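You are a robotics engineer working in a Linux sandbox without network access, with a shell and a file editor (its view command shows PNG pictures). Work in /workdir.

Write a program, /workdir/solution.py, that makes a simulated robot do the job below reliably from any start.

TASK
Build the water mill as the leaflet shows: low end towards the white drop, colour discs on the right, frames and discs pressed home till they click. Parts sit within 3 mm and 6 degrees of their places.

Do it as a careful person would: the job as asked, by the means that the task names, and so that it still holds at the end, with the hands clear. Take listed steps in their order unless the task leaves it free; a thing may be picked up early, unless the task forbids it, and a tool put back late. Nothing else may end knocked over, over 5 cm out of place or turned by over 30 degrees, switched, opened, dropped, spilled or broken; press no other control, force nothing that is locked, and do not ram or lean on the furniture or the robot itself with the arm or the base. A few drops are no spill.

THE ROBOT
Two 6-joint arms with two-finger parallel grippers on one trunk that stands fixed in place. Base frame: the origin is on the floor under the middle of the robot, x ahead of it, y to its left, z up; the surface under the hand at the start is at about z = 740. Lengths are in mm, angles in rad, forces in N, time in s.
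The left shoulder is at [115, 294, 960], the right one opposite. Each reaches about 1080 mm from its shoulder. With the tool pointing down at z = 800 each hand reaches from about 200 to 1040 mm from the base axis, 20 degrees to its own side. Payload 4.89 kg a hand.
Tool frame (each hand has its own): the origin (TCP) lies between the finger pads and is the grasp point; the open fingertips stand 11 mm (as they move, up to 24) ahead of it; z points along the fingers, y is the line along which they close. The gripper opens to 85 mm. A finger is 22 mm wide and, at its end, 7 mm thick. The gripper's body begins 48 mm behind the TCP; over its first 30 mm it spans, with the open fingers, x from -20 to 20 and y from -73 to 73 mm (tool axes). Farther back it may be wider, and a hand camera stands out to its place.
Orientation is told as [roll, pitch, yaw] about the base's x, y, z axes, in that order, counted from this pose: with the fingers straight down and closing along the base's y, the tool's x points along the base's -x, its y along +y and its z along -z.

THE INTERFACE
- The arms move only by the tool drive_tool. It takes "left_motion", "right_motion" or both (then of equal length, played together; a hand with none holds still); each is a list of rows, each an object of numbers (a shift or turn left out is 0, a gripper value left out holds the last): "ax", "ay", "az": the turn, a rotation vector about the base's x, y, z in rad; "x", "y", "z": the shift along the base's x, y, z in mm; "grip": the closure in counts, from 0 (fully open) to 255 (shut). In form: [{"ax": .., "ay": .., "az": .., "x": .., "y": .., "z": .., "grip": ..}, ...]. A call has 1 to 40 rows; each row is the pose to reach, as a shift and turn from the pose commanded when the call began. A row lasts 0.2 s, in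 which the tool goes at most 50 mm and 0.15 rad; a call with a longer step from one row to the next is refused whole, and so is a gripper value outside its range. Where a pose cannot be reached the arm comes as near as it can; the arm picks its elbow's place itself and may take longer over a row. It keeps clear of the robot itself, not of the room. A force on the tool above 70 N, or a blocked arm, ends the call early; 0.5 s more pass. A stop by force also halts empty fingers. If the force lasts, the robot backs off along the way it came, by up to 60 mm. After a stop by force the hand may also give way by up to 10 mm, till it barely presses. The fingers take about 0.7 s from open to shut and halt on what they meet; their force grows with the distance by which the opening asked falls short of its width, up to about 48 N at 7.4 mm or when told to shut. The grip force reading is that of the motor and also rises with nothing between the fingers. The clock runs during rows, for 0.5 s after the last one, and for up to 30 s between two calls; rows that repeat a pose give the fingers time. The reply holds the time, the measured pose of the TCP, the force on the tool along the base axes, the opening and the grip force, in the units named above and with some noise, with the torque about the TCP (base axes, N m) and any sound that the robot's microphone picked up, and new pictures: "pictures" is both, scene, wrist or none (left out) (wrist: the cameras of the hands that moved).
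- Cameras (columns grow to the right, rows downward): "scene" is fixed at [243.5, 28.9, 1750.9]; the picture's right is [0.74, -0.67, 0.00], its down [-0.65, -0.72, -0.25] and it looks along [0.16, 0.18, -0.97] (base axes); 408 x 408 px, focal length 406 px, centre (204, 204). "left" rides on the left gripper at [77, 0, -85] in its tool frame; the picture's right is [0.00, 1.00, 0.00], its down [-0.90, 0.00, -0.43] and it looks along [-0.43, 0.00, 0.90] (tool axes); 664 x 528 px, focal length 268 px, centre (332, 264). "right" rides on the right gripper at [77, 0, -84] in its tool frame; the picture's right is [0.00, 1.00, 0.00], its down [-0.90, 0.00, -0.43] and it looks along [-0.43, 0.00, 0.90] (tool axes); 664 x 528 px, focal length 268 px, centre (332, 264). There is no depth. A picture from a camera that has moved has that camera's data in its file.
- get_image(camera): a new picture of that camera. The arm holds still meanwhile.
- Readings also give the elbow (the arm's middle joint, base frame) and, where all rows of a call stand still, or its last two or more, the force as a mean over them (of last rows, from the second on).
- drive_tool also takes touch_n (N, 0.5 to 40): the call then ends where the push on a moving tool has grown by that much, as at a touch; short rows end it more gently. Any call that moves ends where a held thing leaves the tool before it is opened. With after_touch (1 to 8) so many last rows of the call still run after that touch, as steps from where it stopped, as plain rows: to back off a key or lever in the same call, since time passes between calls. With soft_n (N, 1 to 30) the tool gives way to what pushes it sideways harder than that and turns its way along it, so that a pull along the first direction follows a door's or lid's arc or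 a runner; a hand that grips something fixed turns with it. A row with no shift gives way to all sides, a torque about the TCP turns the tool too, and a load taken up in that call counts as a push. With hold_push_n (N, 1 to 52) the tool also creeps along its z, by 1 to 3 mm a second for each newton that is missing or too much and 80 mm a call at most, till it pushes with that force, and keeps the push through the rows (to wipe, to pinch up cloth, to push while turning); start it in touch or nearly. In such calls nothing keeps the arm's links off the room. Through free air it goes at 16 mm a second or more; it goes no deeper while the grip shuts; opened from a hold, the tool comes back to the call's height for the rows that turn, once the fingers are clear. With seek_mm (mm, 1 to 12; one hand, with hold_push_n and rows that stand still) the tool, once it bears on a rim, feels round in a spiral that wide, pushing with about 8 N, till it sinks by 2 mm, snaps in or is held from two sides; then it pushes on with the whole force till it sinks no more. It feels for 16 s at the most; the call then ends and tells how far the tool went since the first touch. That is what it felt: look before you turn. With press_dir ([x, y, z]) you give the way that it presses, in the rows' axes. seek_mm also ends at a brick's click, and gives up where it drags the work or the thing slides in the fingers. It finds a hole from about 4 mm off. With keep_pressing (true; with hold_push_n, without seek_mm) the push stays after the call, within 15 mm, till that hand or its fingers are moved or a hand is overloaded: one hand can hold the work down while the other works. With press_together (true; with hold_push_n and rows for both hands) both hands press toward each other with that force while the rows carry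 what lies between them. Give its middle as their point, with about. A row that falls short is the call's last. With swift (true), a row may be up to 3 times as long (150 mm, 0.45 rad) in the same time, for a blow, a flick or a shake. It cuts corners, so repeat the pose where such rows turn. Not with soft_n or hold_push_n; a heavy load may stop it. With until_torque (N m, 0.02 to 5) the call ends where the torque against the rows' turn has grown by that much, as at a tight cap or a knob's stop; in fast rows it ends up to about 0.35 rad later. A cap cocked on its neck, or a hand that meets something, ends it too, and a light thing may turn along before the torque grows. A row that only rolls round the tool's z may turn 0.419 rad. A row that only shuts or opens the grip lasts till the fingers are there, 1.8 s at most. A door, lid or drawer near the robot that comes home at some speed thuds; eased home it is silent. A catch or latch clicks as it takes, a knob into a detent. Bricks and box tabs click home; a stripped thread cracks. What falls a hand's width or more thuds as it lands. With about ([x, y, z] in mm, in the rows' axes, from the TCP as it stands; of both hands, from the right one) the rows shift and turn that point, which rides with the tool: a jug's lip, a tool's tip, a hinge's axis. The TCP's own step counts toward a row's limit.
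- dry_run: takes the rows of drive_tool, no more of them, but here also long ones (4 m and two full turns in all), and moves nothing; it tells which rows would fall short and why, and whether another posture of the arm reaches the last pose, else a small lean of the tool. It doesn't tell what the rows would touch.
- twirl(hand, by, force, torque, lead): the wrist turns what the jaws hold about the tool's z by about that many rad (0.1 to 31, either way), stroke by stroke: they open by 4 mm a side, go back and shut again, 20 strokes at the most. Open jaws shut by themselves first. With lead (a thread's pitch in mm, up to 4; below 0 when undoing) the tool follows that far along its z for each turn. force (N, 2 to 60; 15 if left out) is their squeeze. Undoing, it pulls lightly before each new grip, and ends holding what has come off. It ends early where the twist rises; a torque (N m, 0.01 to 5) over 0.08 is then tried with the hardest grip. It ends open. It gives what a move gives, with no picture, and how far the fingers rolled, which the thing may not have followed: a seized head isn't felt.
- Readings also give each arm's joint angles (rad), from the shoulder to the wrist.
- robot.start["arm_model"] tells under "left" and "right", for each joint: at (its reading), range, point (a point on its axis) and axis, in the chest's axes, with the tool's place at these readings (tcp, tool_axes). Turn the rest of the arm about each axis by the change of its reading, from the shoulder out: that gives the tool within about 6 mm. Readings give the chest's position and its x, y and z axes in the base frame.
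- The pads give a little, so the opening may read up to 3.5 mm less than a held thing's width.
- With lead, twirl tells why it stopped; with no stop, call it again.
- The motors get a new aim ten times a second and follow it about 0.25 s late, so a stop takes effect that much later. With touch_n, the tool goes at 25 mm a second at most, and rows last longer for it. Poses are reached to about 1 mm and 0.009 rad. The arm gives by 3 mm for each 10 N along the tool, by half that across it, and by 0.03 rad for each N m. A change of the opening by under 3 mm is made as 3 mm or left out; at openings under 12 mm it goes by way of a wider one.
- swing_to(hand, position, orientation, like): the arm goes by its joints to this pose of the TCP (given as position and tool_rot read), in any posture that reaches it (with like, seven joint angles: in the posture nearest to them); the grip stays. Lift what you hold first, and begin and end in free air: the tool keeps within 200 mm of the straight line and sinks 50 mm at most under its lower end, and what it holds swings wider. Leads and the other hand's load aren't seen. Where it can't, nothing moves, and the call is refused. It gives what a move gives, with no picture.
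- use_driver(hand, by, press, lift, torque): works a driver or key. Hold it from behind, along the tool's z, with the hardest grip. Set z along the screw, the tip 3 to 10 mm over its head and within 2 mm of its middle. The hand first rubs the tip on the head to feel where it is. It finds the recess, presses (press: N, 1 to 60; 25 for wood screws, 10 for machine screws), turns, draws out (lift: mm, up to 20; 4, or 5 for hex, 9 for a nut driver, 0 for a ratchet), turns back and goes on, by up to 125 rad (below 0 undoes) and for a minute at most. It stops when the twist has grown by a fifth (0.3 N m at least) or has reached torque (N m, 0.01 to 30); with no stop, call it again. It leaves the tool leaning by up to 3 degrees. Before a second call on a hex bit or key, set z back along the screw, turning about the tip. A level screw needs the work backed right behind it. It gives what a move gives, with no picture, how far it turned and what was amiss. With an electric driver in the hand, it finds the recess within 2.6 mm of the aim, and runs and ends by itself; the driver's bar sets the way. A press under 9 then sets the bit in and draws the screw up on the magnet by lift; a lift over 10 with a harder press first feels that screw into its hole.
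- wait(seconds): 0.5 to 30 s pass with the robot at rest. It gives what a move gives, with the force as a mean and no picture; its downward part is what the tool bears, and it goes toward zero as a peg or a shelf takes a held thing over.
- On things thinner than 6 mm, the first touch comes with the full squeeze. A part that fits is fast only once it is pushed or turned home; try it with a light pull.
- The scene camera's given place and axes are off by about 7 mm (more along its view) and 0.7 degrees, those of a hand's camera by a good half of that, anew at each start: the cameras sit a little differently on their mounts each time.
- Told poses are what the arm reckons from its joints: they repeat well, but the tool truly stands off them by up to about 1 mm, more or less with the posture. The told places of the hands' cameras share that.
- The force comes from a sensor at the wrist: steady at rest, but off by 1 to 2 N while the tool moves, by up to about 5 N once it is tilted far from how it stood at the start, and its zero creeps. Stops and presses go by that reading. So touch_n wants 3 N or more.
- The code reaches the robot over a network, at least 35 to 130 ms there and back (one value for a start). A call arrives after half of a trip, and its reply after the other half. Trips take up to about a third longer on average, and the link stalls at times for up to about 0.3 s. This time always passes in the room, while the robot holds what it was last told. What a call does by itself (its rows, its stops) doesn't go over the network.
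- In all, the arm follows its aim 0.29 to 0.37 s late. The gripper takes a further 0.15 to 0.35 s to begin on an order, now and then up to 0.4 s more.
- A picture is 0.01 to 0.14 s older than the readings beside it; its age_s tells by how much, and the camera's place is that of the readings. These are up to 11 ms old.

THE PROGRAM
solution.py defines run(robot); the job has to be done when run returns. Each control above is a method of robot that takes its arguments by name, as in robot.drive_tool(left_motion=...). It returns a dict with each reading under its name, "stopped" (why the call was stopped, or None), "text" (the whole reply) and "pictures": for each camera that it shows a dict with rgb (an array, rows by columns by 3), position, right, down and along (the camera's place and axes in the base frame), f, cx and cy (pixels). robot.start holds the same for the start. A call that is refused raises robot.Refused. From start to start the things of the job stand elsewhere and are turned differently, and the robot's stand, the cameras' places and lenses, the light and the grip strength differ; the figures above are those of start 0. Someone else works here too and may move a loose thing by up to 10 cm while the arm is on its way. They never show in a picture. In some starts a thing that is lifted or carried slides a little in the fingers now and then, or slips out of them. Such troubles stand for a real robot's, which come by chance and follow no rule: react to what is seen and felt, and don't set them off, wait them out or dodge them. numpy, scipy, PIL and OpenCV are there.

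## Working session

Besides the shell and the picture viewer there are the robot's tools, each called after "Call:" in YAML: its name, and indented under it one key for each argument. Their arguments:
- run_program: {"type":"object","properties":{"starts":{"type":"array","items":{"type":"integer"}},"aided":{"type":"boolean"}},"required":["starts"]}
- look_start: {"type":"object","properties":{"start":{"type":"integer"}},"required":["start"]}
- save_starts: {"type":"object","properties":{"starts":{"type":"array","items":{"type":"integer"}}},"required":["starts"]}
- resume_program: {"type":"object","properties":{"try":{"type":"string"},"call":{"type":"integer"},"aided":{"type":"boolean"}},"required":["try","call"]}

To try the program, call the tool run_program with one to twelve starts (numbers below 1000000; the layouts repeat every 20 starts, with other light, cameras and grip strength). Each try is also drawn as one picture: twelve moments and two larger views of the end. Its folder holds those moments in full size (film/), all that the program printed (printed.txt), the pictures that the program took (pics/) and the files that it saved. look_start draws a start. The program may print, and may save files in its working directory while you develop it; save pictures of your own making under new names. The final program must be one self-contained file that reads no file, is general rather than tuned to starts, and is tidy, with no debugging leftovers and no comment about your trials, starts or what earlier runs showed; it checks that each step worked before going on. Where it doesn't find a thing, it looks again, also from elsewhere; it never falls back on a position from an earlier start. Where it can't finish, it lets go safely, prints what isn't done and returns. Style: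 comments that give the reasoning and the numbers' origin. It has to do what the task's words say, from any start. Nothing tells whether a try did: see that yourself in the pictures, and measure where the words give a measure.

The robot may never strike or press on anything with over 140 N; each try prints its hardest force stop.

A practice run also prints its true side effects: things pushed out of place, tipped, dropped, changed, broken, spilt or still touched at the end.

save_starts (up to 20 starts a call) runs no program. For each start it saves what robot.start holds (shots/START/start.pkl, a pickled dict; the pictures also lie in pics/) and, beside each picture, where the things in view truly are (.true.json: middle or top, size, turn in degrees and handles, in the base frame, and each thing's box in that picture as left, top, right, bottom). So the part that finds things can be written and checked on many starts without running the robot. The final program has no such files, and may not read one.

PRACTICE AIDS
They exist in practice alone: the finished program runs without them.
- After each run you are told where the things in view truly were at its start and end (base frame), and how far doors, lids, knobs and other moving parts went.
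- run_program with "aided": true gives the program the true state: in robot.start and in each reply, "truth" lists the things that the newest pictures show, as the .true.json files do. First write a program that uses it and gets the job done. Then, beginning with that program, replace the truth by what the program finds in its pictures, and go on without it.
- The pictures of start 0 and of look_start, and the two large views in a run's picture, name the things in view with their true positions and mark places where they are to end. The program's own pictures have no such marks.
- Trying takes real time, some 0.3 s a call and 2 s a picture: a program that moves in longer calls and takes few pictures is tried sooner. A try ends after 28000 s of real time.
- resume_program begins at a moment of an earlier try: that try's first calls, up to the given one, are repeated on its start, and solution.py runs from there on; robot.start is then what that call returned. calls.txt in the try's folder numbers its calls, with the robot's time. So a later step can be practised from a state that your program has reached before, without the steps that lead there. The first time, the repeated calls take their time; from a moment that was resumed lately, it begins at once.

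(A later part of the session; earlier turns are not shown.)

```bash
cd /workdir && cat src/10_geometry.py src/20_shapes.py src/30_vision.py
```

```text
"""Builds the toy water mill in the order of its leaflet.

Every part is found by fitting a model of its edges to the pictures of a hand
camera. A held part and the place where it goes are fitted in the same picture,
so that the errors of the camera's mount and of the arm cancel. Lengths are in
mm, angles in rad unless a name or a call says degrees, and poses are 4 x 4
matrices in the base frame.
"""
import itertools

import cv2
import numpy as np
from numpy.linalg import inv, norm
from scipy.spatial import ConvexHull, cKDTree
from scipy.spatial.transform import Rotation

UP = np.array([0.0, 0.0, 1.0])
TABLE = 740.0           # height of the table, from the robot's description
TRAY_FLOOR = TABLE + 5  # the trays' floors are 5 mm thick


class Trouble(Exception):
    """A step did not work; the message says what was seen or felt."""


# ------------------------------------------------------------------ geometry

def unit(v):
    v = np.asarray(v, float)
    return v / np.maximum(norm(v, axis=-1, keepdims=True), 1e-12)


def pose(place=(0, 0, 0), axes=None):
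    T = np.eye(4)
    T[:3, 3] = place
    if axes is not None:
        T[:3, :3] = axes
    return T


def turn(vector):
    return Rotation.from_rotvec(vector).as_matrix()


def turn_of(axes):
    return Rotation.from_matrix(axes).as_rotvec()


def shift(x=0.0, y=0.0, z=0.0):
    return pose((x, y, z))


def spun(axis, degrees):
    """The pose that turns about the axis "x", "y" or "z"."""
    return pose(axes=Rotation.from_euler(axis, degrees, degrees=True).as_matrix())


def step(x):
    """The pose made of a shift x[:3] and a rotation vector x[3:]."""
    return pose(x[:3], turn(x[3:]))


def apply(T, points):
    return np.asarray(points, float) @ T[:3, :3].T + T[:3, 3]


def gap(A, B):
    """Distance and angle between two poses."""
    return norm(A[:3, 3] - B[:3, 3]), norm(turn_of(A[:3, :3] @ B[:3, :3].T))


def heading(T):
    """Direction of a pose's x axis on the table, in degrees."""
    return np.degrees(np.arctan2(T[1, 0], T[0, 0]))


def levelled(T):
    """The upright pose with the same place and heading."""
    return shift(*T[:3, 3]) @ spun("z", heading(T))


def box(x0, x1, y0, y1, z0, z1):
    return np.array(list(itertools.product((x0, x1), (y0, y1), (z0, z1))), float)


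def prism(outline, axis, low, high):
    outline = np.asarray(outline, float)
    return np.vstack([np.insert(outline, axis, end, axis=1) for end in (low, high)])


def circle(radius, sides, centre=(0, 0)):
    """A polygon whose sides stray equally to both sides of the circle."""
    t = np.arange(sides) * 2 * np.pi / sides
    return np.c_[np.cos(t), np.sin(t)] * radius * (1 + (np.pi / sides) ** 2 / 4) + centre


def rounded(half_x, half_y, radius):
    """A rectangle with round corners."""
    corners = [(1, 1), (-1, 1), (-1, -1), (1, -1)]
    return np.array([(sx * (half_x - radius) + radius * np.cos(t),
                      sy * (half_y - radius) + radius * np.sin(t))
                     for k, (sx, sy) in enumerate(corners)
                     for t in (k + np.linspace(0, 1, 5)) * np.pi / 2])


def spread(points, count):
    """Some of the points, as far from each other as may be."""
    chosen, distances = [], norm(points - points.mean(0), axis=1)
    for _ in range(count):
        chosen.append(points[distances.argmax()])
        distances = np.minimum(distances, norm(points - chosen[-1], axis=1))
    return np.array(chosen)


def faces(corners):
    """Planes (outward normal, offset) of the convex hull of some points."""
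    return np.unique(ConvexHull(corners).equations.round(5), axis=0)


# -------------------------------------------------------------------- shapes

class Shape:
    """A solid made of convex pieces, with points sampled along its edges.

    A piece is (corners, colour, radius of its edges); one without a radius hides
    what is behind it, but its edges are not looked for. `blocks` are a few convex
    hulls that cover the solid, for keeping the arms clear of it. Only a shape
    with a main `colour` can be searched for. A round one has an `axis` (0 to 2).
    """

    def __init__(self, name, pieces, colour=None, blocks=None, spacing=2.5, axis=None):
        self.name, self.colour, self.axis = name, colour, axis
        self.pieces = [corners for corners, _, _ in pieces]
        self.planes = [faces(corners) for corners in self.pieces]
        self.tints = np.array([tint for _, tint, _ in pieces] + ["nothing"])
        self.centres = np.array([corners.mean(0) for corners in self.pieces])
        self.radii = np.array([norm(c - c.mean(0), axis=1).max() for c in self.pieces])
        self.blocks = [faces(corners) for corners in blocks] if blocks else self.planes
        self.corners = np.vstack(self.pieces)
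        self.middle = (self.corners.min(0) + self.corners.max(0)) / 2
        self.radius = norm(self.corners - self.middle, axis=1).max()
        if colour:
            self._sample_edges(pieces, spacing)
            self._sample_inside([c for c, tint, radius in pieces if tint == colour and radius is not None])
            self.skin = spread(np.vstack([self.corners, self.points]), 70)
            # What makes up its patch of colour in a picture: all but a wheel's axle.
            self.patch_tints = (colour, "white") if colour == "pie" else (colour,)
            patch = np.vstack([c for c, tint, _ in pieces if tint in self.patch_tints])
            self.patch_points = np.vstack([spread(patch[ConvexHull(patch).vertices], 32), spread(self.inside, 16)])

    def _sample_edges(self, pieces, spacing):
        rows, colours = [], []
        for k, (corners, colour, radius) in enumerate(pieces):
            if radius is None:
                continue
            hull = ConvexHull(corners)
            for i, j in itertools.product(range(len(hull.simplices)), range(3)):
                other = hull.neighbors[i, j]
                n1, n2 = hull.equations[i, :3], hull.equations[other, :3]
                if other < i or n1 @ n2 > 0.9999:
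                    continue
                a, b = corners[np.delete(hull.simplices[i], j)]
                count = max(1, int(norm(b - a) / spacing))
                for t in (np.arange(count) + 0.5) / count:
                    rows.append(np.r_[a + t * (b - a), unit(b - a), n1, n2,
                                      radius * (n1 @ n2 < 0.85), k])
                    colours.append(colour)
        rows = np.array(rows)
        points, n1, n2, radius = rows[:, :3], rows[:, 6:9], rows[:, 9:12], rows[:, 12:13]
        cosine = (n1 * n2).sum(1, keepdims=True)
        # An edge where two pieces join is no edge of the solid.
        real = np.ones(len(rows), bool)
        for a, b in ((n1, n2), (n2, n1)):
            probe = points + 0.15 * a - 0.1 * unit(b - cosine * a)
            for k, planes in enumerate(self.planes):
                inside = (probe @ planes[:, :3].T + planes[:, 3] < 0).all(1)
                real &= ~inside | (rows[:, 13] == k)
        # A rounded edge is kept as the axis of its rounding.
        self.points = (points - radius * (n1 + n2) / (1 + cosine))[real]
        self.tangents, self.n1, self.n2 = rows[real, 3:6], n1[real], n2[real]
        self.rounding, self.colours = radius[real], np.array(colours)[real]

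    def _sample_inside(self, pieces):
        """Points in the solid's main colour, most of them close to its edges."""
        rng = np.random.default_rng(0)
        near_edges = (self.points - 0.7 * unit(self.n1 + self.n2))[self.colours == self.colour]
        corners = np.vstack(pieces)
        between = corners[rng.integers(len(corners), size=(2000, 2))]
        share = rng.random((2000, 1))
        between = between[:, 0] * share + between[:, 1] * (1 - share)
        solid = np.any([(between @ p[:, :3].T + p[:, 3] < 0).all(1) for p in self.planes], axis=0)
        self.inside = np.vstack([rng.permutation(near_edges)[:70], between[solid][:30]])

    def depth(self, eye, rays, shrink=0.0):
        """For each ray the t at which eye + t * ray first meets the solid, and its colour there."""
        first, piece = np.full(len(rays), np.inf), np.full(len(rays), -1)
        towards = self.centres - eye
        miss = (towards ** 2).sum(1) - (unit(rays) @ towards.T) ** 2
        near = miss < self.radii ** 2
        for k in np.flatnonzero(near.any(0)):
            planes, i = self.planes[k], np.flatnonzero(near[:, k])
            slope = rays[i] @ planes[:, :3].T
            with np.errstate(divide="ignore", invalid="ignore"):
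                t = -(planes[:, :3] @ eye + planes[:, 3] + shrink) / slope
            enter = np.where(slope < 0, t, 0).max(1)
            leave = np.where(slope >= 0, t, np.inf).min(1)
            hit = (enter < leave) & (enter < first[i])
            first[i[hit]], piece[i[hit]] = enter[hit], k
        return first, self.tints[piece]


def ring(outer, inner, low, high, colour, radius):
    """The pieces of a wall between two outlines."""
    return [(prism([outer[i - 1], outer[i], inner[i], inner[i - 1]], 2, low, high), colour, radius)
            for i in range(len(outer))]


def well(centre, outer, inner, low, high, colour):
    """The four walls round a rectangular hole, given by half sizes."""
    (a, b), (c, d) = outer, inner
    walls = [box(-a, a, -b, -d, low, high), box(-a, a, d, b, low, high),
             box(-a, -c, -d, d, low, high), box(c, a, -d, d, low, high)]
    return [(wall + [*centre, 0], colour, 0.3) for wall in walls]


def pan(half_x, half_y, wall, floor, top):
    """Blocks for a floor with a rim; the floor's lies 1.5 mm low, for fingers to work close to it."""
    walls = well((0, 0), (half_x, half_y), (half_x - wall, half_y - wall), 0, top, None)
    return [corners for corners, _, _ in walls] + [box(-half_x, half_x, -half_y, half_y, 0, floor - 1.5)]


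# The sizes below were measured on the parts, by fitting these models to close
# pictures from several sides. The mill's axes are the basin's: x runs from the
# white drop to the high end, so "right", seen from the drop, is -y.
SLOT_X, SLOT_Y = 12.0, 52.0         # middles of the two slots
BASIN_FLOOR, SLOT_FLOOR, SLOT_TOP = 3.0, 8.0, 25.0
DROP_X = -88.0                      # middle of the white drop
FRAME_TOP = 160.0
NOTCHES = [(-52.0, 62.6, 85.0), (18.0, 138.0, FRAME_TOP)]   # x, floor, top; lower one first
RACK_Y = (-28.5, 28.5)
PIN_X, PIN_TOP = 55.0, 174.0
WHEEL_RADIUS, WHEEL_HALF = 38.0, 22.4
AXLE_RADIUS, LONG_END, SHORT_END = 5.0, -78.0, 60.0
DISC_RADIUS, DISC_THICK, DISC_BORE = 24.0, 16.0, 13.0
HOLE_X, COLLAR_X, COLLAR_TOP = 35.0, -25.0, 55.7            # in the bridge
HOPPER_TOP, HOPPER_NECK = 72.0, 17.4
STRAINER_SEAT, TAB_TOP = 56.0, 36.0                         # in the hopper; of the strainer


def basin_shape():
    pieces = [(prism(rounded(113, 98, 23), 2, 0, BASIN_FLOOR), "blue", None)]
    for y in (-SLOT_Y, SLOT_Y):
        pieces += well((SLOT_X, y), (80.8, 11.6), (75.5, 6.4), BASIN_FLOOR, SLOT_TOP, "blue")
    drop = np.vstack([circle(9.2, 16, (-90, 0)), [(-70.3, 0)]])
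    pieces.append((prism(drop, 2, BASIN_FLOOR + 0.1, BASIN_FLOOR + 0.4), "white", 0))
    outer, inner = rounded(115, 100, 25), rounded(113, 98, 23)
    pieces += ring(outer, inner, 19, 21, "blue", 0.5) + ring(outer, inner, BASIN_FLOOR, 19, "blue", None)
    blocks = [box(SLOT_X - 81, SLOT_X + 81, y - 12, y + 12, 0, SLOT_TOP) for y in (-SLOT_Y, SLOT_Y)]
    return Shape("basin", pieces, "blue", blocks + pan(115, 100, 8, BASIN_FLOOR, 21))


def frame_pieces():
    """Origin in the middle of the foot, low end at -x; cut into upright strips."""
    (low_x, low_floor, low), (high_x, high_floor, top) = NOTCHES
    half, bevel = 5.7, 3.6
    a, b, c, d = low_x - half, low_x + half, high_x - half, high_x + half
    strips = [[(-75, low - 4), (-71, low), (a - bevel, low), (a, low - bevel)],
              [(a, low_floor), (b, low_floor)],
              [(b, low - bevel), (b + bevel, low), (-30, low)],
              [(-30, low), (-14, 110)],
              [(-14, top - 2.5), (-11.5, top), (c - bevel, top), (c, top - bevel)],
              [(c, high_floor), (d, high_floor)],
              [(d, top - bevel), (d + bevel, top), (72.5, top), (75, top - 2.5)]]
    pieces = [(prism([(s[0][0], 0), *s, (s[-1][0], 0)], 1, -6, 6), "green", 0.8) for s in strips]
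    return pieces + [(prism(circle(3.8, 16, (PIN_X, 0)), 2, top - 1, PIN_TOP), "green", 1.5)]


def wheel_shape():
    """Origin in the middle, the axle along y with its long end at -y."""
    plate, inner = circle(WHEEL_RADIUS, 48), WHEEL_HALF - 3.2
    hub, axle = prism(circle(8, 24), 1, -45, 45), prism(circle(AXLE_RADIUS, 24), 1, LONG_END, SHORT_END)
    pieces = [(prism(plate, 1, -WHEEL_HALF, -inner), "red", 0.5),
              (prism(plate, 1, inner, WHEEL_HALF), "red", 0.5),
              (prism(circle(WHEEL_RADIUS - 4, 16), 1, 0.5 - inner, inner - 0.5), "red", None),
              (hub, "red", 0.5), (axle, "white", 0.8)]
    blocks = [prism(circle(WHEEL_RADIUS, 12), 1, -WHEEL_HALF, WHEEL_HALF),
              box(-8, 8, LONG_END, SHORT_END, -8, 8)]
    return Shape("wheel", pieces, "red", blocks, spacing=2.0, axis=1)


def disc_shape():
    """Origin in the middle of the back, the coloured face towards +z."""
    pieces = [(prism(circle(DISC_RADIUS, 48), 2, 0, DISC_THICK), "white", 0.8),
              (prism(circle(22, 48), 2, DISC_THICK + 0.2, DISC_THICK + 0.3), "pie", 0)]
    return Shape("disc", pieces, "pie", [prism(circle(DISC_RADIUS, 24), 2, 0, DISC_THICK)], axis=2)


def bridge_shape():
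    """Origin between the soles of the rails, the deck towards -x."""
    pieces = [(box(-47, 7, -62, 62, 35.5, 41.5), "yellow", 0.3)]
    for y in (-SLOT_Y, SLOT_Y):
        pieces.append((box(-37, 47, y - 10, y + 10, 0, 18), "yellow", 0.4))
        pieces.append((prism([(-37, 18), (28, 18), (7, 35.5), (-37, 35.5)], 1, y - 5, y + 5), "yellow", None))
    pieces += well((COLLAR_X, 0), (17, 17), (10.7, 10.7), 41.5, COLLAR_TOP, "yellow")
    return Shape("bridge", pieces, "yellow", spacing=2.0)


def hopper_shape():
    """Origin at the end of the spout, the long side along y. Its inner edges show poorly."""
    rim, skin, inner = (rounded(28 - depth, 50 - depth, 5 - depth) for depth in (0, 0.3, 2))
    funnel = np.vstack([np.insert(rim, 2, 54, axis=1), np.insert(rounded(11.5, 10.6, 1), 2, HOPPER_NECK, axis=1)])
    pieces = ring(rim, skin, 54, HOPPER_TOP, "orange", 1) + ring(skin, inner, 54, HOPPER_TOP, "orange", None)
    spout = box(-10, 10, -10, 10, 0, HOPPER_NECK)
    pieces += [(funnel, "orange", 0), (spout, "orange", None)]
    walls = [corners for corners, _, _ in well((0, 0), (28, 50), (26, 48), 54, HOPPER_TOP, "orange")]
    return Shape("hopper", pieces, "orange", walls + [funnel, spout], spacing=2.0)


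def strainer_shape():
    """Origin under the middle of the plate, the long side along y."""
    plate, tab = prism(rounded(24.5, 46.5, 4), 2, 0, 4), box(-13, 13, -7, 7, 4, TAB_TOP)
    holes = [(prism(circle(2, 8, centre), 2, 4.16, 4.2), "hole", 0)
             for centre in itertools.product((-15, -5, 5, 15), (-38, -27, -16, 16, 27, 38))]
< truncated lines 324-536 >
...rs, border, reach):
    """How far along each normal the picture has its edge, and how surely (0 to 1).

    An edge counts only with the thing's colour on its inner side, and one to
    another colour counts more than one of mere shading.
    """
    offsets = np.arange(-reach - 3, reach + 3.1, 0.5)
    line = pixels[:, None] + offsets[None, :, None] * normals[:, None]

    def sample(image, where, how=cv2.INTER_LINEAR):
        return cv2.remap(image, where.astype(np.float32), None, how, borderMode=cv2.BORDER_REPLICATE)

    sideways = np.c_[-normals[:, 1], normals[:, 0]][:, None]
    profile = sum(sample(view.image, line + k * sideways, cv2.INTER_CUBIC) for k in (-1, 0, 1)) / 3
    own = np.zeros(line.shape[:2])
    for colour in set(colours):
        own[colours == colour] = sample(view.masks[colour], line[colours == colour])
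    dark = sample(view.masks["dark"], line) * ~np.isin(colours, ("dark", "hole"))[:, None]
    # Each step is taken over 1.5 px, its two sides are read 2.25 px from its middle.
    steps = norm(profile[:, 6:-3] - profile[:, 3:-6], axis=2) / (profile.mean((1, 2))[:, None] + 25)
    where = offsets[:-9] + 2.25
    inner, outer = np.maximum(own[:, :-9], own[:, 2:-7]), own[:, 9:]
    trust = inner * (1 - np.maximum(dark[:, :-9], dark[:, 9:]))
    merit = np.minimum(steps, 0.5 + 0.2 * steps) * trust * np.exp(-(where / reach) ** 2)
    merit *= 1 + np.where(border[:, None], 1 - outer, 0.5 * (outer - 1))
    rows, last = np.arange(len(pixels)), len(where) - 2
    k = np.clip(merit.argmax(1), 1, last)
    for _ in range(3):
        k = np.clip(k + (steps[rows, k + 1] > steps[rows, k]) - 1 * (steps[rows, k - 1] > steps[rows, k]), 1, last)
    before, peak, after = (steps[rows, k + d] for d in (-1, 0, 1))
    between = np.clip(0.5 * (before - after) / np.minimum(before - 2 * peak + after, -1e-6), -1, 1)
    sure = np.clip((peak - 0.07) / 0.25, 0, 1) * trust[rows, k] * (peak >= np.maximum(before, after))
    if reach > 4:   # far off, only a change of colour can be told from its neighbours
        sure *= border * (1 - outer[rows, k])
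    return where[k] + 0.5 * between, sure


class Body:
    """Things that move as one, by how much they may (sigma, in the anchor's axes).

    After a fit, `count` is the number of their silhouette's points in view, and
    `support` the share of these that the pictures bear out.
    """

    def __init__(self, things, anchor, sigma):
        self.things, self.anchor, self.sigma = things, anchor.copy(), np.array(sigma, float)
        self.held_at = [inv(anchor) @ thing.T for thing in things]
        self.x, self.support, self.count = np.zeros(6), 0.0, 0

    def move(self, x):
        self.x = x
        for thing, T in zip(self.things, self.held_at):
            thing.T = self.anchor @ step(x) @ T


RESTING = (15, 15, 0.5, 0.003, 0.003, 0.2)   # free to slide on what it stands on
IN_HAND = (6, 1, 6, 0.02, 0.15, 0.02)        # free to slide and turn between the pads
LYING = (8, 8, 8, 0.15, 0.15, 0.15)          # anyhow
VIEW_SLACK = np.array([0.4, 0.4, 0.4, 0.001, 0.001, 0.001])     # the arm's error, pose to pose
MOUNT_SLACK = np.array([5, 5, 5, 0.008, 0.008, 0.008])          # the camera on its mount


def resting(things, height):
    """Things that stand level, the first at a known height, and may have slid."""
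    level = levelled(things[0].T)
    level[2, 3] = height
    change = level @ inv(things[0].T)
    for thing in things:
        thing.T = change @ thing.T
    return Body(things, level, RESTING)


def floating(thing, sigma):
    """A thing that may be off in any way about its middle, but for turns that do not show."""
    sigma = np.array(sigma, float)
    if thing.shape.axis is not None:
        sigma[3 + thing.shape.axis] = 1e-4
    return Body([thing], pose(thing.middle, thing.T[:3, :3]), sigma)


def fit(views, bodies, others=(), reaches=(6, 4, 3, 2, 2), calibrate=False):
    """Moves the bodies until their edges lie on those of the pictures.

    Gauss-Newton, with the search for edges narrowing to the given reaches in
    pixels. With `calibrate` the camera's mount is fitted too, and returned.
    """
    things = [thing for body in bodies for thing in body.things]
    scene = things + [other for other in others if other not in things]
    slack = [body.sigma for body in bodies] + [VIEW_SLACK] * len(views)
    sigma = np.concatenate(slack + [MOUNT_SLACK if calibrate else np.full(6, 1e-6)])
    x = np.concatenate([body.x for body in bodies] + [np.zeros(6 * len(views) + 6)])
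    sightings = [(v, b, thing) for v in range(len(views)) for b, body in enumerate(bodies) for thing in body.things]
    if calibrate:   # the hand's own pads stand at a known place, close to the camera
        sightings += [(v, None, view.pads) for v, view in enumerate(views)]
    edges = {}
    for round_, reach in enumerate(reaches):
        normal, gradient = np.diag(sigma ** -2.0), -x / sigma ** 2
        tally = np.zeros((len(bodies), 2))
        for v, b, thing in sightings:
            view = views[v]
            if round_ % 2 == 0:
                hiders = [] if b is None else [t for t in scene if t is not thing] + view.hiders
                edges[v, thing] = visible_edges(view, thing, hiders)
            points, normals, colours, silhouette, border = edges[v, thing]
            if len(points) < 5:
                continue
            world = apply(thing.T, points)
            seen = apply(inv(view.T), world)
            wide = reach * (2 if b is None and reach > 4 else 1)
            pixels = view.project(world)
            miss, sure = find_edges(view, pixels, normals, colours, border, wide)
            slope = view.slopes(world, normals) @ view.T[:3, :3]
            jacobian = np.zeros((len(points), len(x)))
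            jacobian[:, 6 * (len(bodies) + v):][:, :6] = jacobian[:, -6:] = -np.c_[slope, np.cross(seen, slope)]
            if b is not None:
                body = bodies[b]
                slope = slope @ view.T[:3, :3].T @ body.anchor[:3, :3]
                lever = apply(inv(body.anchor), world) - body.x[:3]
                jacobian[:, 6 * b:6 * b + 6] = np.c_[slope, np.cross(lever, slope)]
                counted = silhouette & ((colours == "hole") | ~view.covered(pixels - 2 * normals, thing.shape.colour))
                tally[b] += ((sure > 0.2) & (np.abs(miss) < 1.2))[counted].sum(), counted.sum()
            weight = sure / (1 + (miss / (0.3 * wide)) ** 2)
            normal += jacobian.T @ (jacobian * weight[:, None])
            gradient += jacobian.T @ (weight * miss)
        x = x + np.linalg.solve(normal, gradient)
        parts = x.reshape(-1, 6)
        for body, part, (good, total) in zip(bodies, parts, tally):
            body.move(part)
            body.support, body.count = good / max(total, 1), int(total)
        for view, part in zip(views, parts[len(bodies):]):
            view.T = view.told @ view.mount @ step(parts[-1]) @ step(part)
    return views[0].mount @ step(parts[-1])


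def best_poses(view, shape, poses, count, apart, least=0.0):
    """Those of many poses in which most of the shape falls on its colour."""
    middle = poses[:, :3, 3].mean(0)
    blur = max(0.1 * apart * view.scale_at(middle), 0.7)
    image = cv2.GaussianBlur(view.evidence(shape, middle, 0.2 * apart), (0, 0), blur)

    def placed(points):
        return points @ poses[:, :3, :3].transpose(0, 2, 1) + poses[:, None, :3, 3]

    def rate(points):
        # Among poses that lie within the colour, the one that fills most of it wins.
        pixels = view.project(points)
        u, v = (pixels - pixels.mean(1, keepdims=True)).transpose(2, 0, 1)
        area = np.sqrt(np.abs((u * u).mean(1) * (v * v).mean(1) - (u * v).mean(1) ** 2))
        within = view.read(image, points, -0.2).mean(1)
        return np.where(within > least, within * np.sqrt(area), -1)

    # Every fifth point is enough to sort out the hopeless poses, which are nearly all.
    poses = poses[np.argsort(-rate(placed(shape.inside[::5])))[:3000]]
    points = placed(shape.inside)
    scores = rate(points)
    chosen = []
    while len(chosen) < count and scores.max() > 0:
        k = scores.argmax()
        chosen.append(poses[k])
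        scores[norm(points - points[k], axis=2).mean(1) < apart] = -1
    return chosen


def poses_around(T, radius, headings, spacing):
    """A grid of poses, shifted along the table and turned about the vertical."""
    line = np.arange(-int(radius / spacing), radius / spacing + 0.01) * spacing
    offsets = np.array([(x, y, 0) for x in line for y in line if np.hypot(x, y) <= radius + 0.1])
    poses = np.repeat([pose(T[:3, 3], spun("z", h)[:3, :3] @ T[:3, :3]) for h in headings], len(offsets), axis=0)
    poses[:, :3, 3] += np.tile(offsets, (len(headings), 1))
    return poses


def search(view, shape, poses, others=(), count=4, apart=14.0, sigma=RESTING, anchor=None):
    """The things of a shape that a view shows at or near some poses, with their support, best first."""
    found = []
    for T in best_poses(view, shape, poses, count, apart):
        thing = Thing(shape, T)
        body = Body([thing], levelled(T) if anchor is None else anchor, sigma)
        fit([view], [body], others, (10, 8, 6, 4, 3, 2))
        view.T = view.told @ view.mount
        if body.count * body.support >= 15:
            found.append((body.support, thing))
    return sorted(found, key=lambda pair: -pair[0])


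def blobs(mask):
    """The connected patches of a mask as (area, middle, mask), the largest first."""
    _, labels, stats, middles = cv2.connectedComponentsWithStats(mask.astype(np.uint8))
    for k in 1 + np.argsort(-stats[1:, 4]):
        yield stats[k, 4], middles[k], labels == k


class Patch:
    """What a view shows of a part that lies anyhow near a point."""

    COMPASS = unit(circle(1, 20))

    def __init__(self, view, shape, known, near):
        self.view, scale = view, view.scale_at(near)
        stray = view.stray(shape, known, near)
        self.own = np.zeros_like(stray)
        for area, middle, mask in itertools.islice(blobs(stray), 12):
            if norm(middle - view.project(near)) < (shape.radius + 30) * scale and \
                    40 < area / scale ** 2 < 6 * shape.radius ** 2:
                self.own[mask] = 1
        if not self.own.any():
            return
        # The part may also be behind other things, and its white sides show no better than the table.
        hidden = np.maximum(view.masks["hiding"] * (1 - self.own), view.outline(known, ("white", "pie")))
        self.allowed = np.maximum(self.own, closed(np.maximum(self.own, hidden), 2))
        if "white" in shape.patch_tints:
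            self.allowed = np.maximum(self.allowed, grown(self.own, 14 * scale) * (1 - view.masks["blue"]))
        outside = cv2.distanceTransform((self.allowed == 0).astype(np.uint8), cv2.DIST_L2, 5)
        self.distance = cv2.GaussianBlur(outside, (0, 0), 1)
        self.downhill = np.dstack(np.gradient(self.distance)[::-1])
        # How far it reaches in each direction, and whether it may go on unseen there.
        pixels = np.argwhere(self.own)[:, ::-1]
        furthest = pixels[(pixels @ self.COMPASS.T).argmax(0)]
        self.middle, self.reach = pixels.mean(0), (furthest * self.COMPASS).sum(1)
        beyond = grown(-grown(-self.allowed * (1 - self.own), 2), 4)
        self.cut = (beyond[furthest[:, 1], furthest[:, 0]] > 0) | ~view.shows(furthest, 3)

    def pulls(self, points, tolerance):
        """How the patch pulls on sets of points: the points, directions in the picture, pixels, weights.

        Points outside it are pulled in. The outermost ones are pulled to its rim, but
        less so from further inside than `tolerance`, since a second part may share the patch.
        """
        pixels = self.view.project(points)
        index = np.clip(pixels + 0.5, 0, self.view.size - 1).astype(int)
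        outside = self.distance[index[..., 1], index[..., 0]] * self.view.shows(pixels)
        reaches = pixels @ self.COMPASS.T
        outermost = np.take_along_axis(points, reaches.argmax(1)[..., None], axis=1)
        excess = reaches.max(1) - self.reach
        weight = np.where(excess > 0, np.where(self.cut, 0.02, 1.0), 1 / (1 + (excess / tolerance) ** 2))
        return (np.hstack([points, outermost]),
                np.hstack([self.downhill[index[..., 1], index[..., 0]], np.tile(self.COMPASS, (len(points), 1, 1))]),
                np.hstack([outside, excess]), np.hstack([(outside > 0) / (1 + outside / tolerance), weight]))

    def likeness(self, thing):
        """The overlap of the patch and a thing's outline, as a share of both together."""
        outline = self.view.outline([thing], thing.shape.patch_tints)
        excess = (outline * (1 - 0.8 * self.allowed - 0.2 * self.own)).sum()
        return (outline * self.own).sum() / (self.own.sum() + excess + 1)


def crossing(patches, near):
    """The point where the lines of sight through the middles of some patches meet."""
    normal, target = 1e-3 * np.eye(3), 1e-3 * near
    for patch in patches:
        ray = unit(patch.view.rays(patch.middle))
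        across = np.eye(3) - np.outer(ray, ray)
        normal, target = normal + across, target + across @ patch.view.T[:3, 3]
    return np.linalg.solve(normal, target)


def tumble(patches, shape, near, starts=600):
    """Different poses in which a shape matches its patches, the best first.

    The shape starts turned in many ways, and the patches pull on it (Gauss-Newton).
    """
    axes = Rotation.random(starts, random_state=0).as_matrix()
    middles = np.tile(crossing(patches, near), (starts, 1))
    for tolerance in np.geomspace(40, 2, 30):
        points = (shape.patch_points - shape.middle) @ axes.transpose(0, 2, 1) + middles[:, None]
        normal, gradient, cost = 0.1 * np.diag([1, 1, 1] + [shape.radius ** 2 / 4] * 3), 0, 0
        for patch in patches:
            pulled, directions, miss, weight = patch.pulls(points, tolerance)
            slope = patch.view.slopes(pulled, directions)
            jacobian = np.concatenate([slope, np.cross(pulled - middles[:, None], slope)], axis=2)
            weighted = (jacobian * weight[..., None]).transpose(0, 2, 1)
            normal, gradient = normal + weighted @ jacobian, gradient + weighted @ miss[..., None]
            cost = cost + np.log1p(weight * miss ** 2).sum(1)
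        change = -np.linalg.solve(normal, gradient)[..., 0]
        middles, axes = middles + change[:, :3], turn(change[:, 3:]) @ axes
    distinct, outlines = [], []
    for k in np.argsort(cost):
        T = pose(middles[k] - axes[k] @ shape.middle, axes[k])
        points = apply(T, shape.skin)
        if points[:, 2].min() > TABLE - 10 and len(distinct) < 12 and \
                all(cKDTree(points).query(other)[0].max() > 0.12 * shape.radius for other in outlines):
            distinct.append(T)
            outlines.append(points)
    return distinct
```

```bash
cd /workdir && sed -n 195,248p src/20_shapes.py && sed -n 1,175p src/30_vision.py
```

```text
    pieces += [(funnel, "orange", 0), (spout, "orange", None)]
    walls = [corners for corners, _, _ in well((0, 0), (28, 50), (26, 48), 54, HOPPER_TOP, "orange")]
    return Shape("hopper", pieces, "orange", walls + [funnel, spout], spacing=2.0)


def strainer_shape():
    """Origin under the middle of the plate, the long side along y."""
    plate, tab = prism(rounded(24.5, 46.5, 4), 2, 0, 4), box(-13, 13, -7, 7, 4, TAB_TOP)
    holes = [(prism(circle(2, 8, centre), 2, 4.16, 4.2), "hole", 0)
             for centre in itertools.product((-15, -5, 5, 15), (-38, -27, -16, 16, 27, 38))]
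    return Shape("strainer", [(plate, "white", 0.3), (tab, "white", None)] + holes, "white", [plate, tab], spacing=2.0)


def tray_shape():
    outer, inner = rounded(150, 128, 12), rounded(145, 123, 7)
    pieces = ring(outer, inner, 0, 18, "wood", 1.5) + [(prism(inner, 2, 0, 5), "wood", None)]
    return Shape("tray", pieces, "wood", pan(155, 132, 10, 5, 19), spacing=6.0)


BASIN, TRAY, FRAME = basin_shape(), tray_shape(), Shape("frame", frame_pieces(), "green")
WHEEL, DISC, BRIDGE = wheel_shape(), disc_shape(), bridge_shape()
HOPPER, STRAINER = hopper_shape(), strainer_shape()

# The wooden stands on the trays, each in the axes of what it holds.
RACK = Shape("rack", [(box(-84, 84, -49, 49, -4, 16), "wood", None)])
CHOCKS = Shape("chocks", [(box(-24, 24, -30, 30, -42, -33), "wood", None)])
SOCKET = Shape("socket", [(box(-20, 20, -20, 20, -3, 16), "wood", None)])
# In the rack one frame hides the other, so they are sought as one.
FRAME_PAIR = Shape("frames", [(corners + [0, y, 0], *rest) for y in RACK_Y for corners, *rest in frame_pieces()]
                   + [(RACK.corners, "wood", None)], "green")


class Thing:
    """A shape at a pose T.

    `level` tells that it stands as it was laid out, `fast` that it has clicked home.
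    """

    def __init__(self, shape, T, level=True):
        self.shape, self.T, self.level, self.fast = shape, T, level, False

    @property
    def place(self):
        return self.T[:3, 3]

    @property
    def middle(self):
        return apply(self.T, self.shape.middle)

    def blocks(self):
        back = inv(self.T)
        return [planes @ back for planes in self.shape.blocks]


# -------------------------------------------------------------------- vision

def colour_cast(pictures):
    """A camera's cast, from the near-grey pixels (walls and table, a warm grey)."""
    pixels = np.vstack([p["rgb"].reshape(-1, 3) for p in pictures]).astype(np.float32)
    high, low = pixels.max(1), pixels.min(1)
    grey = pixels[(high > 70) & (high < 245) & (low > 0.68 * high)]
    if len(grey) < 500:
        return np.ones(3)
    return np.median(grey / grey.mean(1, keepdims=True), axis=0) / [1.07, 1.01, 0.92]


def grown(mask, pixels):
    size = 2 * int(pixels) + 1
    return cv2.dilate(mask, cv2.getStructuringElement(cv2.MORPH_ELLIPSE, (size, size)))


def closed(mask, pixels):
    return -grown(-grown(mask, pixels), pixels)


class View:
    """A picture, the pose T of its camera and a mask for each colour."""

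    def __init__(self, picture, cast, mount=np.eye(4)):
        axes = np.array([picture["right"], picture["down"], picture["along"]]).T
        self.told = pose(picture["position"], Rotation.from_matrix(axes).as_matrix())
        self.mount, self.T = mount, self.told @ mount
        self.focal = picture["f"]
        self.centre = np.array([picture["cx"], picture["cy"]]) - 0.5
        self.image = picture["rgb"].astype(np.float32)
        self.size = np.array(self.image.shape[1::-1])
        self.hiders, self.pads = [], None
        smooth = (cv2.GaussianBlur(self.image, (0, 0), 0.6) / cast).astype(np.float32)
        hue, sat, val = cv2.split(cv2.cvtColor(smooth, cv2.COLOR_RGB2HSV))
        hue, light = (hue + 30) % 360 - 30, np.percentile(val, 75)
        # The limits lie in the gaps between the parts' hues and saturations.
        masks = {"red": (hue < 13) & (sat > 0.42),
                 "orange": (hue > 9) & (hue < 29) & (sat > 0.5 + 0.03 * np.maximum(hue - 22, 0)),
                 "yellow": (hue > 37) & (hue < 62) & (sat > 0.42),
                 "green": (hue > 68) & (hue < 170) & (sat > 0.25),
                 "blue": (hue > 205) & (hue < 255) & (sat > 0.22),
                 "dark": (val < 0.48 * light) & (sat < 0.33),
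                 "white": (val > 0.42 * light) & (sat < 0.29),     # also in shade; so is the table
                 "bright": (val > 0.8 * light) & (sat < 0.145)}    # white that faces up; the table is not
        masks["wood"] = (hue > 21) & (hue <= 37) & (sat > 0.31) & (val > 50) & ~masks["orange"]
        masks["pie"] = masks["blue"] | masks["yellow"]
        masks["hiding"] = np.any([masks[c] for c in ("dark", "red", "orange", "yellow", "green")], axis=0)
        masks["hole"] = val < 0.7 * cv2.morphologyEx(val, cv2.MORPH_CLOSE, np.ones((15, 15), np.uint8))
        self.masks = {name: mask.astype(np.float32) for name, mask in masks.items()}

    def project(self, points):
        seen = apply(inv(self.T), points)
        return self.centre + self.focal * seen[..., :2] / np.maximum(seen[..., 2:], 1e-3)

    def rays(self, pixels):
        flat = (pixels - self.centre) / self.focal
        return np.insert(flat, 2, 1.0, axis=-1) @ self.T[:3, :3].T

    def slopes(self, points, normals):
        """How the pixels of some points move along their normals as the points move (base axes)."""
        seen = apply(inv(self.T), points)
        depth = np.maximum(seen[..., 2:], 20)
        away = -(normals * seen[..., :2]).sum(-1, keepdims=True) / depth
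        return self.focal / depth * np.concatenate([normals, away], axis=-1) @ self.T[:3, :3].T

    def shows(self, pixels, margin=0):
        return ((pixels > margin) & (pixels < self.size - 1 - margin)).all(-1)

    def read(self, image, points, beyond):
        """An image's values at some points; `beyond` for those out of view."""
        pixels = self.project(points)
        index = np.clip(pixels + 0.5, 0, self.size - 1).astype(int)
        return np.where(self.shows(pixels), image[index[..., 1], index[..., 0]], beyond)

    def share(self, colour, points):
        return self.read(self.masks[colour], points, 0.0).mean()

    def covered(self, pixels, colour):
        """Which pixels show the gripper, or a part of another colour, in front of whatever is there."""
        u, v = np.clip(pixels + 0.5, 0, self.size - 1).astype(int).T
        return self.masks["hiding"][v, u] > self.masks[colour][v, u]

    def scale_at(self, point):
        """Pixels for each mm at a point."""
        return self.focal / max(apply(inv(self.T), point)[2], 50.0)

    def evidence(self, shape, point, slack=0.0):
        """An image that is 1 within `slack` mm of where a shape near the point may show, else -1.

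        The grippers and the other parts may hide it, so they count for little.
        """
        masks, scale = self.masks, self.scale_at(point)
        own = masks[shape.colour]
        if shape is DISC:
            # Only the discs have blue and yellow side by side.
            own = grown(own, 2 * scale + 1) * grown(masks["blue"], 22 * scale) * grown(masks["yellow"], 22 * scale)
        elif shape is STRAINER:
            # The strainer is nearly as pale as the table, but has small dark holes.
            grey = self.image.mean(2)
            filled = closed(grey, 5 * scale)
            spots = ((grey < 0.8 * filled) & (filled > 70)).astype(np.uint8)
            _, labels, stats, _ = cv2.connectedComponentsWithStats(spots)
            small = (stats[:, 2:4].max(1) < 9 * scale + 2) & (stats[:, 4] > 3 * scale ** 2)
            holes = small[labels].astype(np.float32)
            own = np.maximum(own, grown(holes, 1.5 * scale)) * grown(holes, 16 * scale)
        return np.where(grown(own, slack * scale) > 0, 1.0, masks["hiding"] * 0.8 - 1).astype(np.float32)

    def outline(self, things, tints):
        """A mask of where the pieces of some colours of some things are in the picture."""
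        mask = np.zeros(self.image.shape[:2], np.float32)
        for thing in things:
            for corners, tint in zip(thing.shape.pieces, thing.shape.tints):
                if tint in tints and apply(inv(self.T) @ thing.T, corners)[:, 2].min() > 20:
                    pixels = self.project(apply(thing.T, corners)).round().astype(np.int32)
                    cv2.fillConvexPoly(mask, cv2.convexHull(pixels), 1)
        return mask

    def stray(self, shape, known, point):
        """A mask of a shape's colour where none of the known things accounts for it."""
        scale, mask = self.scale_at(point), np.zeros(self.image.shape[:2], np.float32)
        for tint in shape.patch_tints:
            colour = {"white": "bright", "pie": "yellow"}.get(tint, tint)
            alike = ("yellow", "pie") if colour == "yellow" else (tint, "pie") if tint == "white" else (tint,)
            mask = np.maximum(mask, self.masks[colour] - grown(self.outline(known, alike), 3 * scale + 1))
        mask = grown(-grown(-mask, 1), 1)
        # A disc's blue sectors and a strainer's holes are filled in.
        return closed(mask, 8 * scale) if "white" in shape.patch_tints else mask


def visible_edges(view, thing, others):
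    """The edge points of a thing that a view shows.

    Returns the points (in the thing's axes), their outward normals in the
    picture, their colours, which of them are silhouettes, and which of those
    stand against another colour.
    """
    shape, T = thing.shape, thing.T
    eye = apply(inv(T), view.T[:3, 3])
    sight = unit(eye - shape.points)
    a, b = (shape.n1 * sight).sum(1), (shape.n2 * sight).sum(1)
    silhouette = a * b < 0
    crease = (a > 0.12) & (b > 0.12) & ((shape.n1 * shape.n2).sum(1) < 0.82)
    i = np.flatnonzero((silhouette | crease) & (np.abs((shape.tangents * sight).sum(1)) < 0.97))
    outward, bisector = unit(np.cross(shape.tangents[i], sight[i])), unit(shape.n1[i] + shape.n2[i])
    outward *= np.sign((outward * bisector).sum(1, keepdims=True))
    points = shape.points[i] + shape.rounding[i] * np.where(silhouette[i, None], outward, bisector)
    pixels = view.project(apply(T, points))
    along = unit(view.project(apply(T, points + 0.1 * shape.tangents[i])) - pixels)
    normals = np.c_[-along[:, 1], along[:, 0]]
    normals *= np.sign((normals * (view.project(apply(T, points + 0.1 * outward)) - pixels)).sum(1, keepdims=True))
    depth = apply(inv(view.T) @ T, points)[:, 2]
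    seen = view.shows(pixels, 4) & (depth > 20)
    seen &= (shape.colours[i] != "hole") | (depth < view.focal)     # further off they blur
    seen &= shape.depth(eye, points - eye, 0.08)[0] > 1 - 1 / norm(points - eye, axis=1)
    points, pixels, normals, depth = points[seen], pixels[seen], normals[seen], depth[seen]
    colours, silhouette = shape.colours[i][seen], silhouette[i][seen]
    seen, border = np.ones(len(points), bool), silhouette.copy()
    for other, side in itertools.product([thing, *others], (-2.5, 2.5)):
        rays = view.rays(pixels + side * normals) @ other.T[:3, :3]
        behind, tint = other.shape.depth(apply(inv(other.T), view.T[:3, 3]), rays)
        if other is not thing:
            seen &= behind > depth - 1
        if side > 0:
            border &= tint != colours
    return points[seen], normals[seen], colours[seen], silhouette[seen], border[seen]


def find_edges(view, pixels, normals, colours, border, reach):
    """How far along each normal the picture has its edge, and how surely (0 to 1).

    An edge counts only with the thing's colour on its inner side, and one to
    another colour counts more than one of mere shading.
    """
    offsets = np.arange(-reach - 3, reach + 3.1, 0.5)
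```

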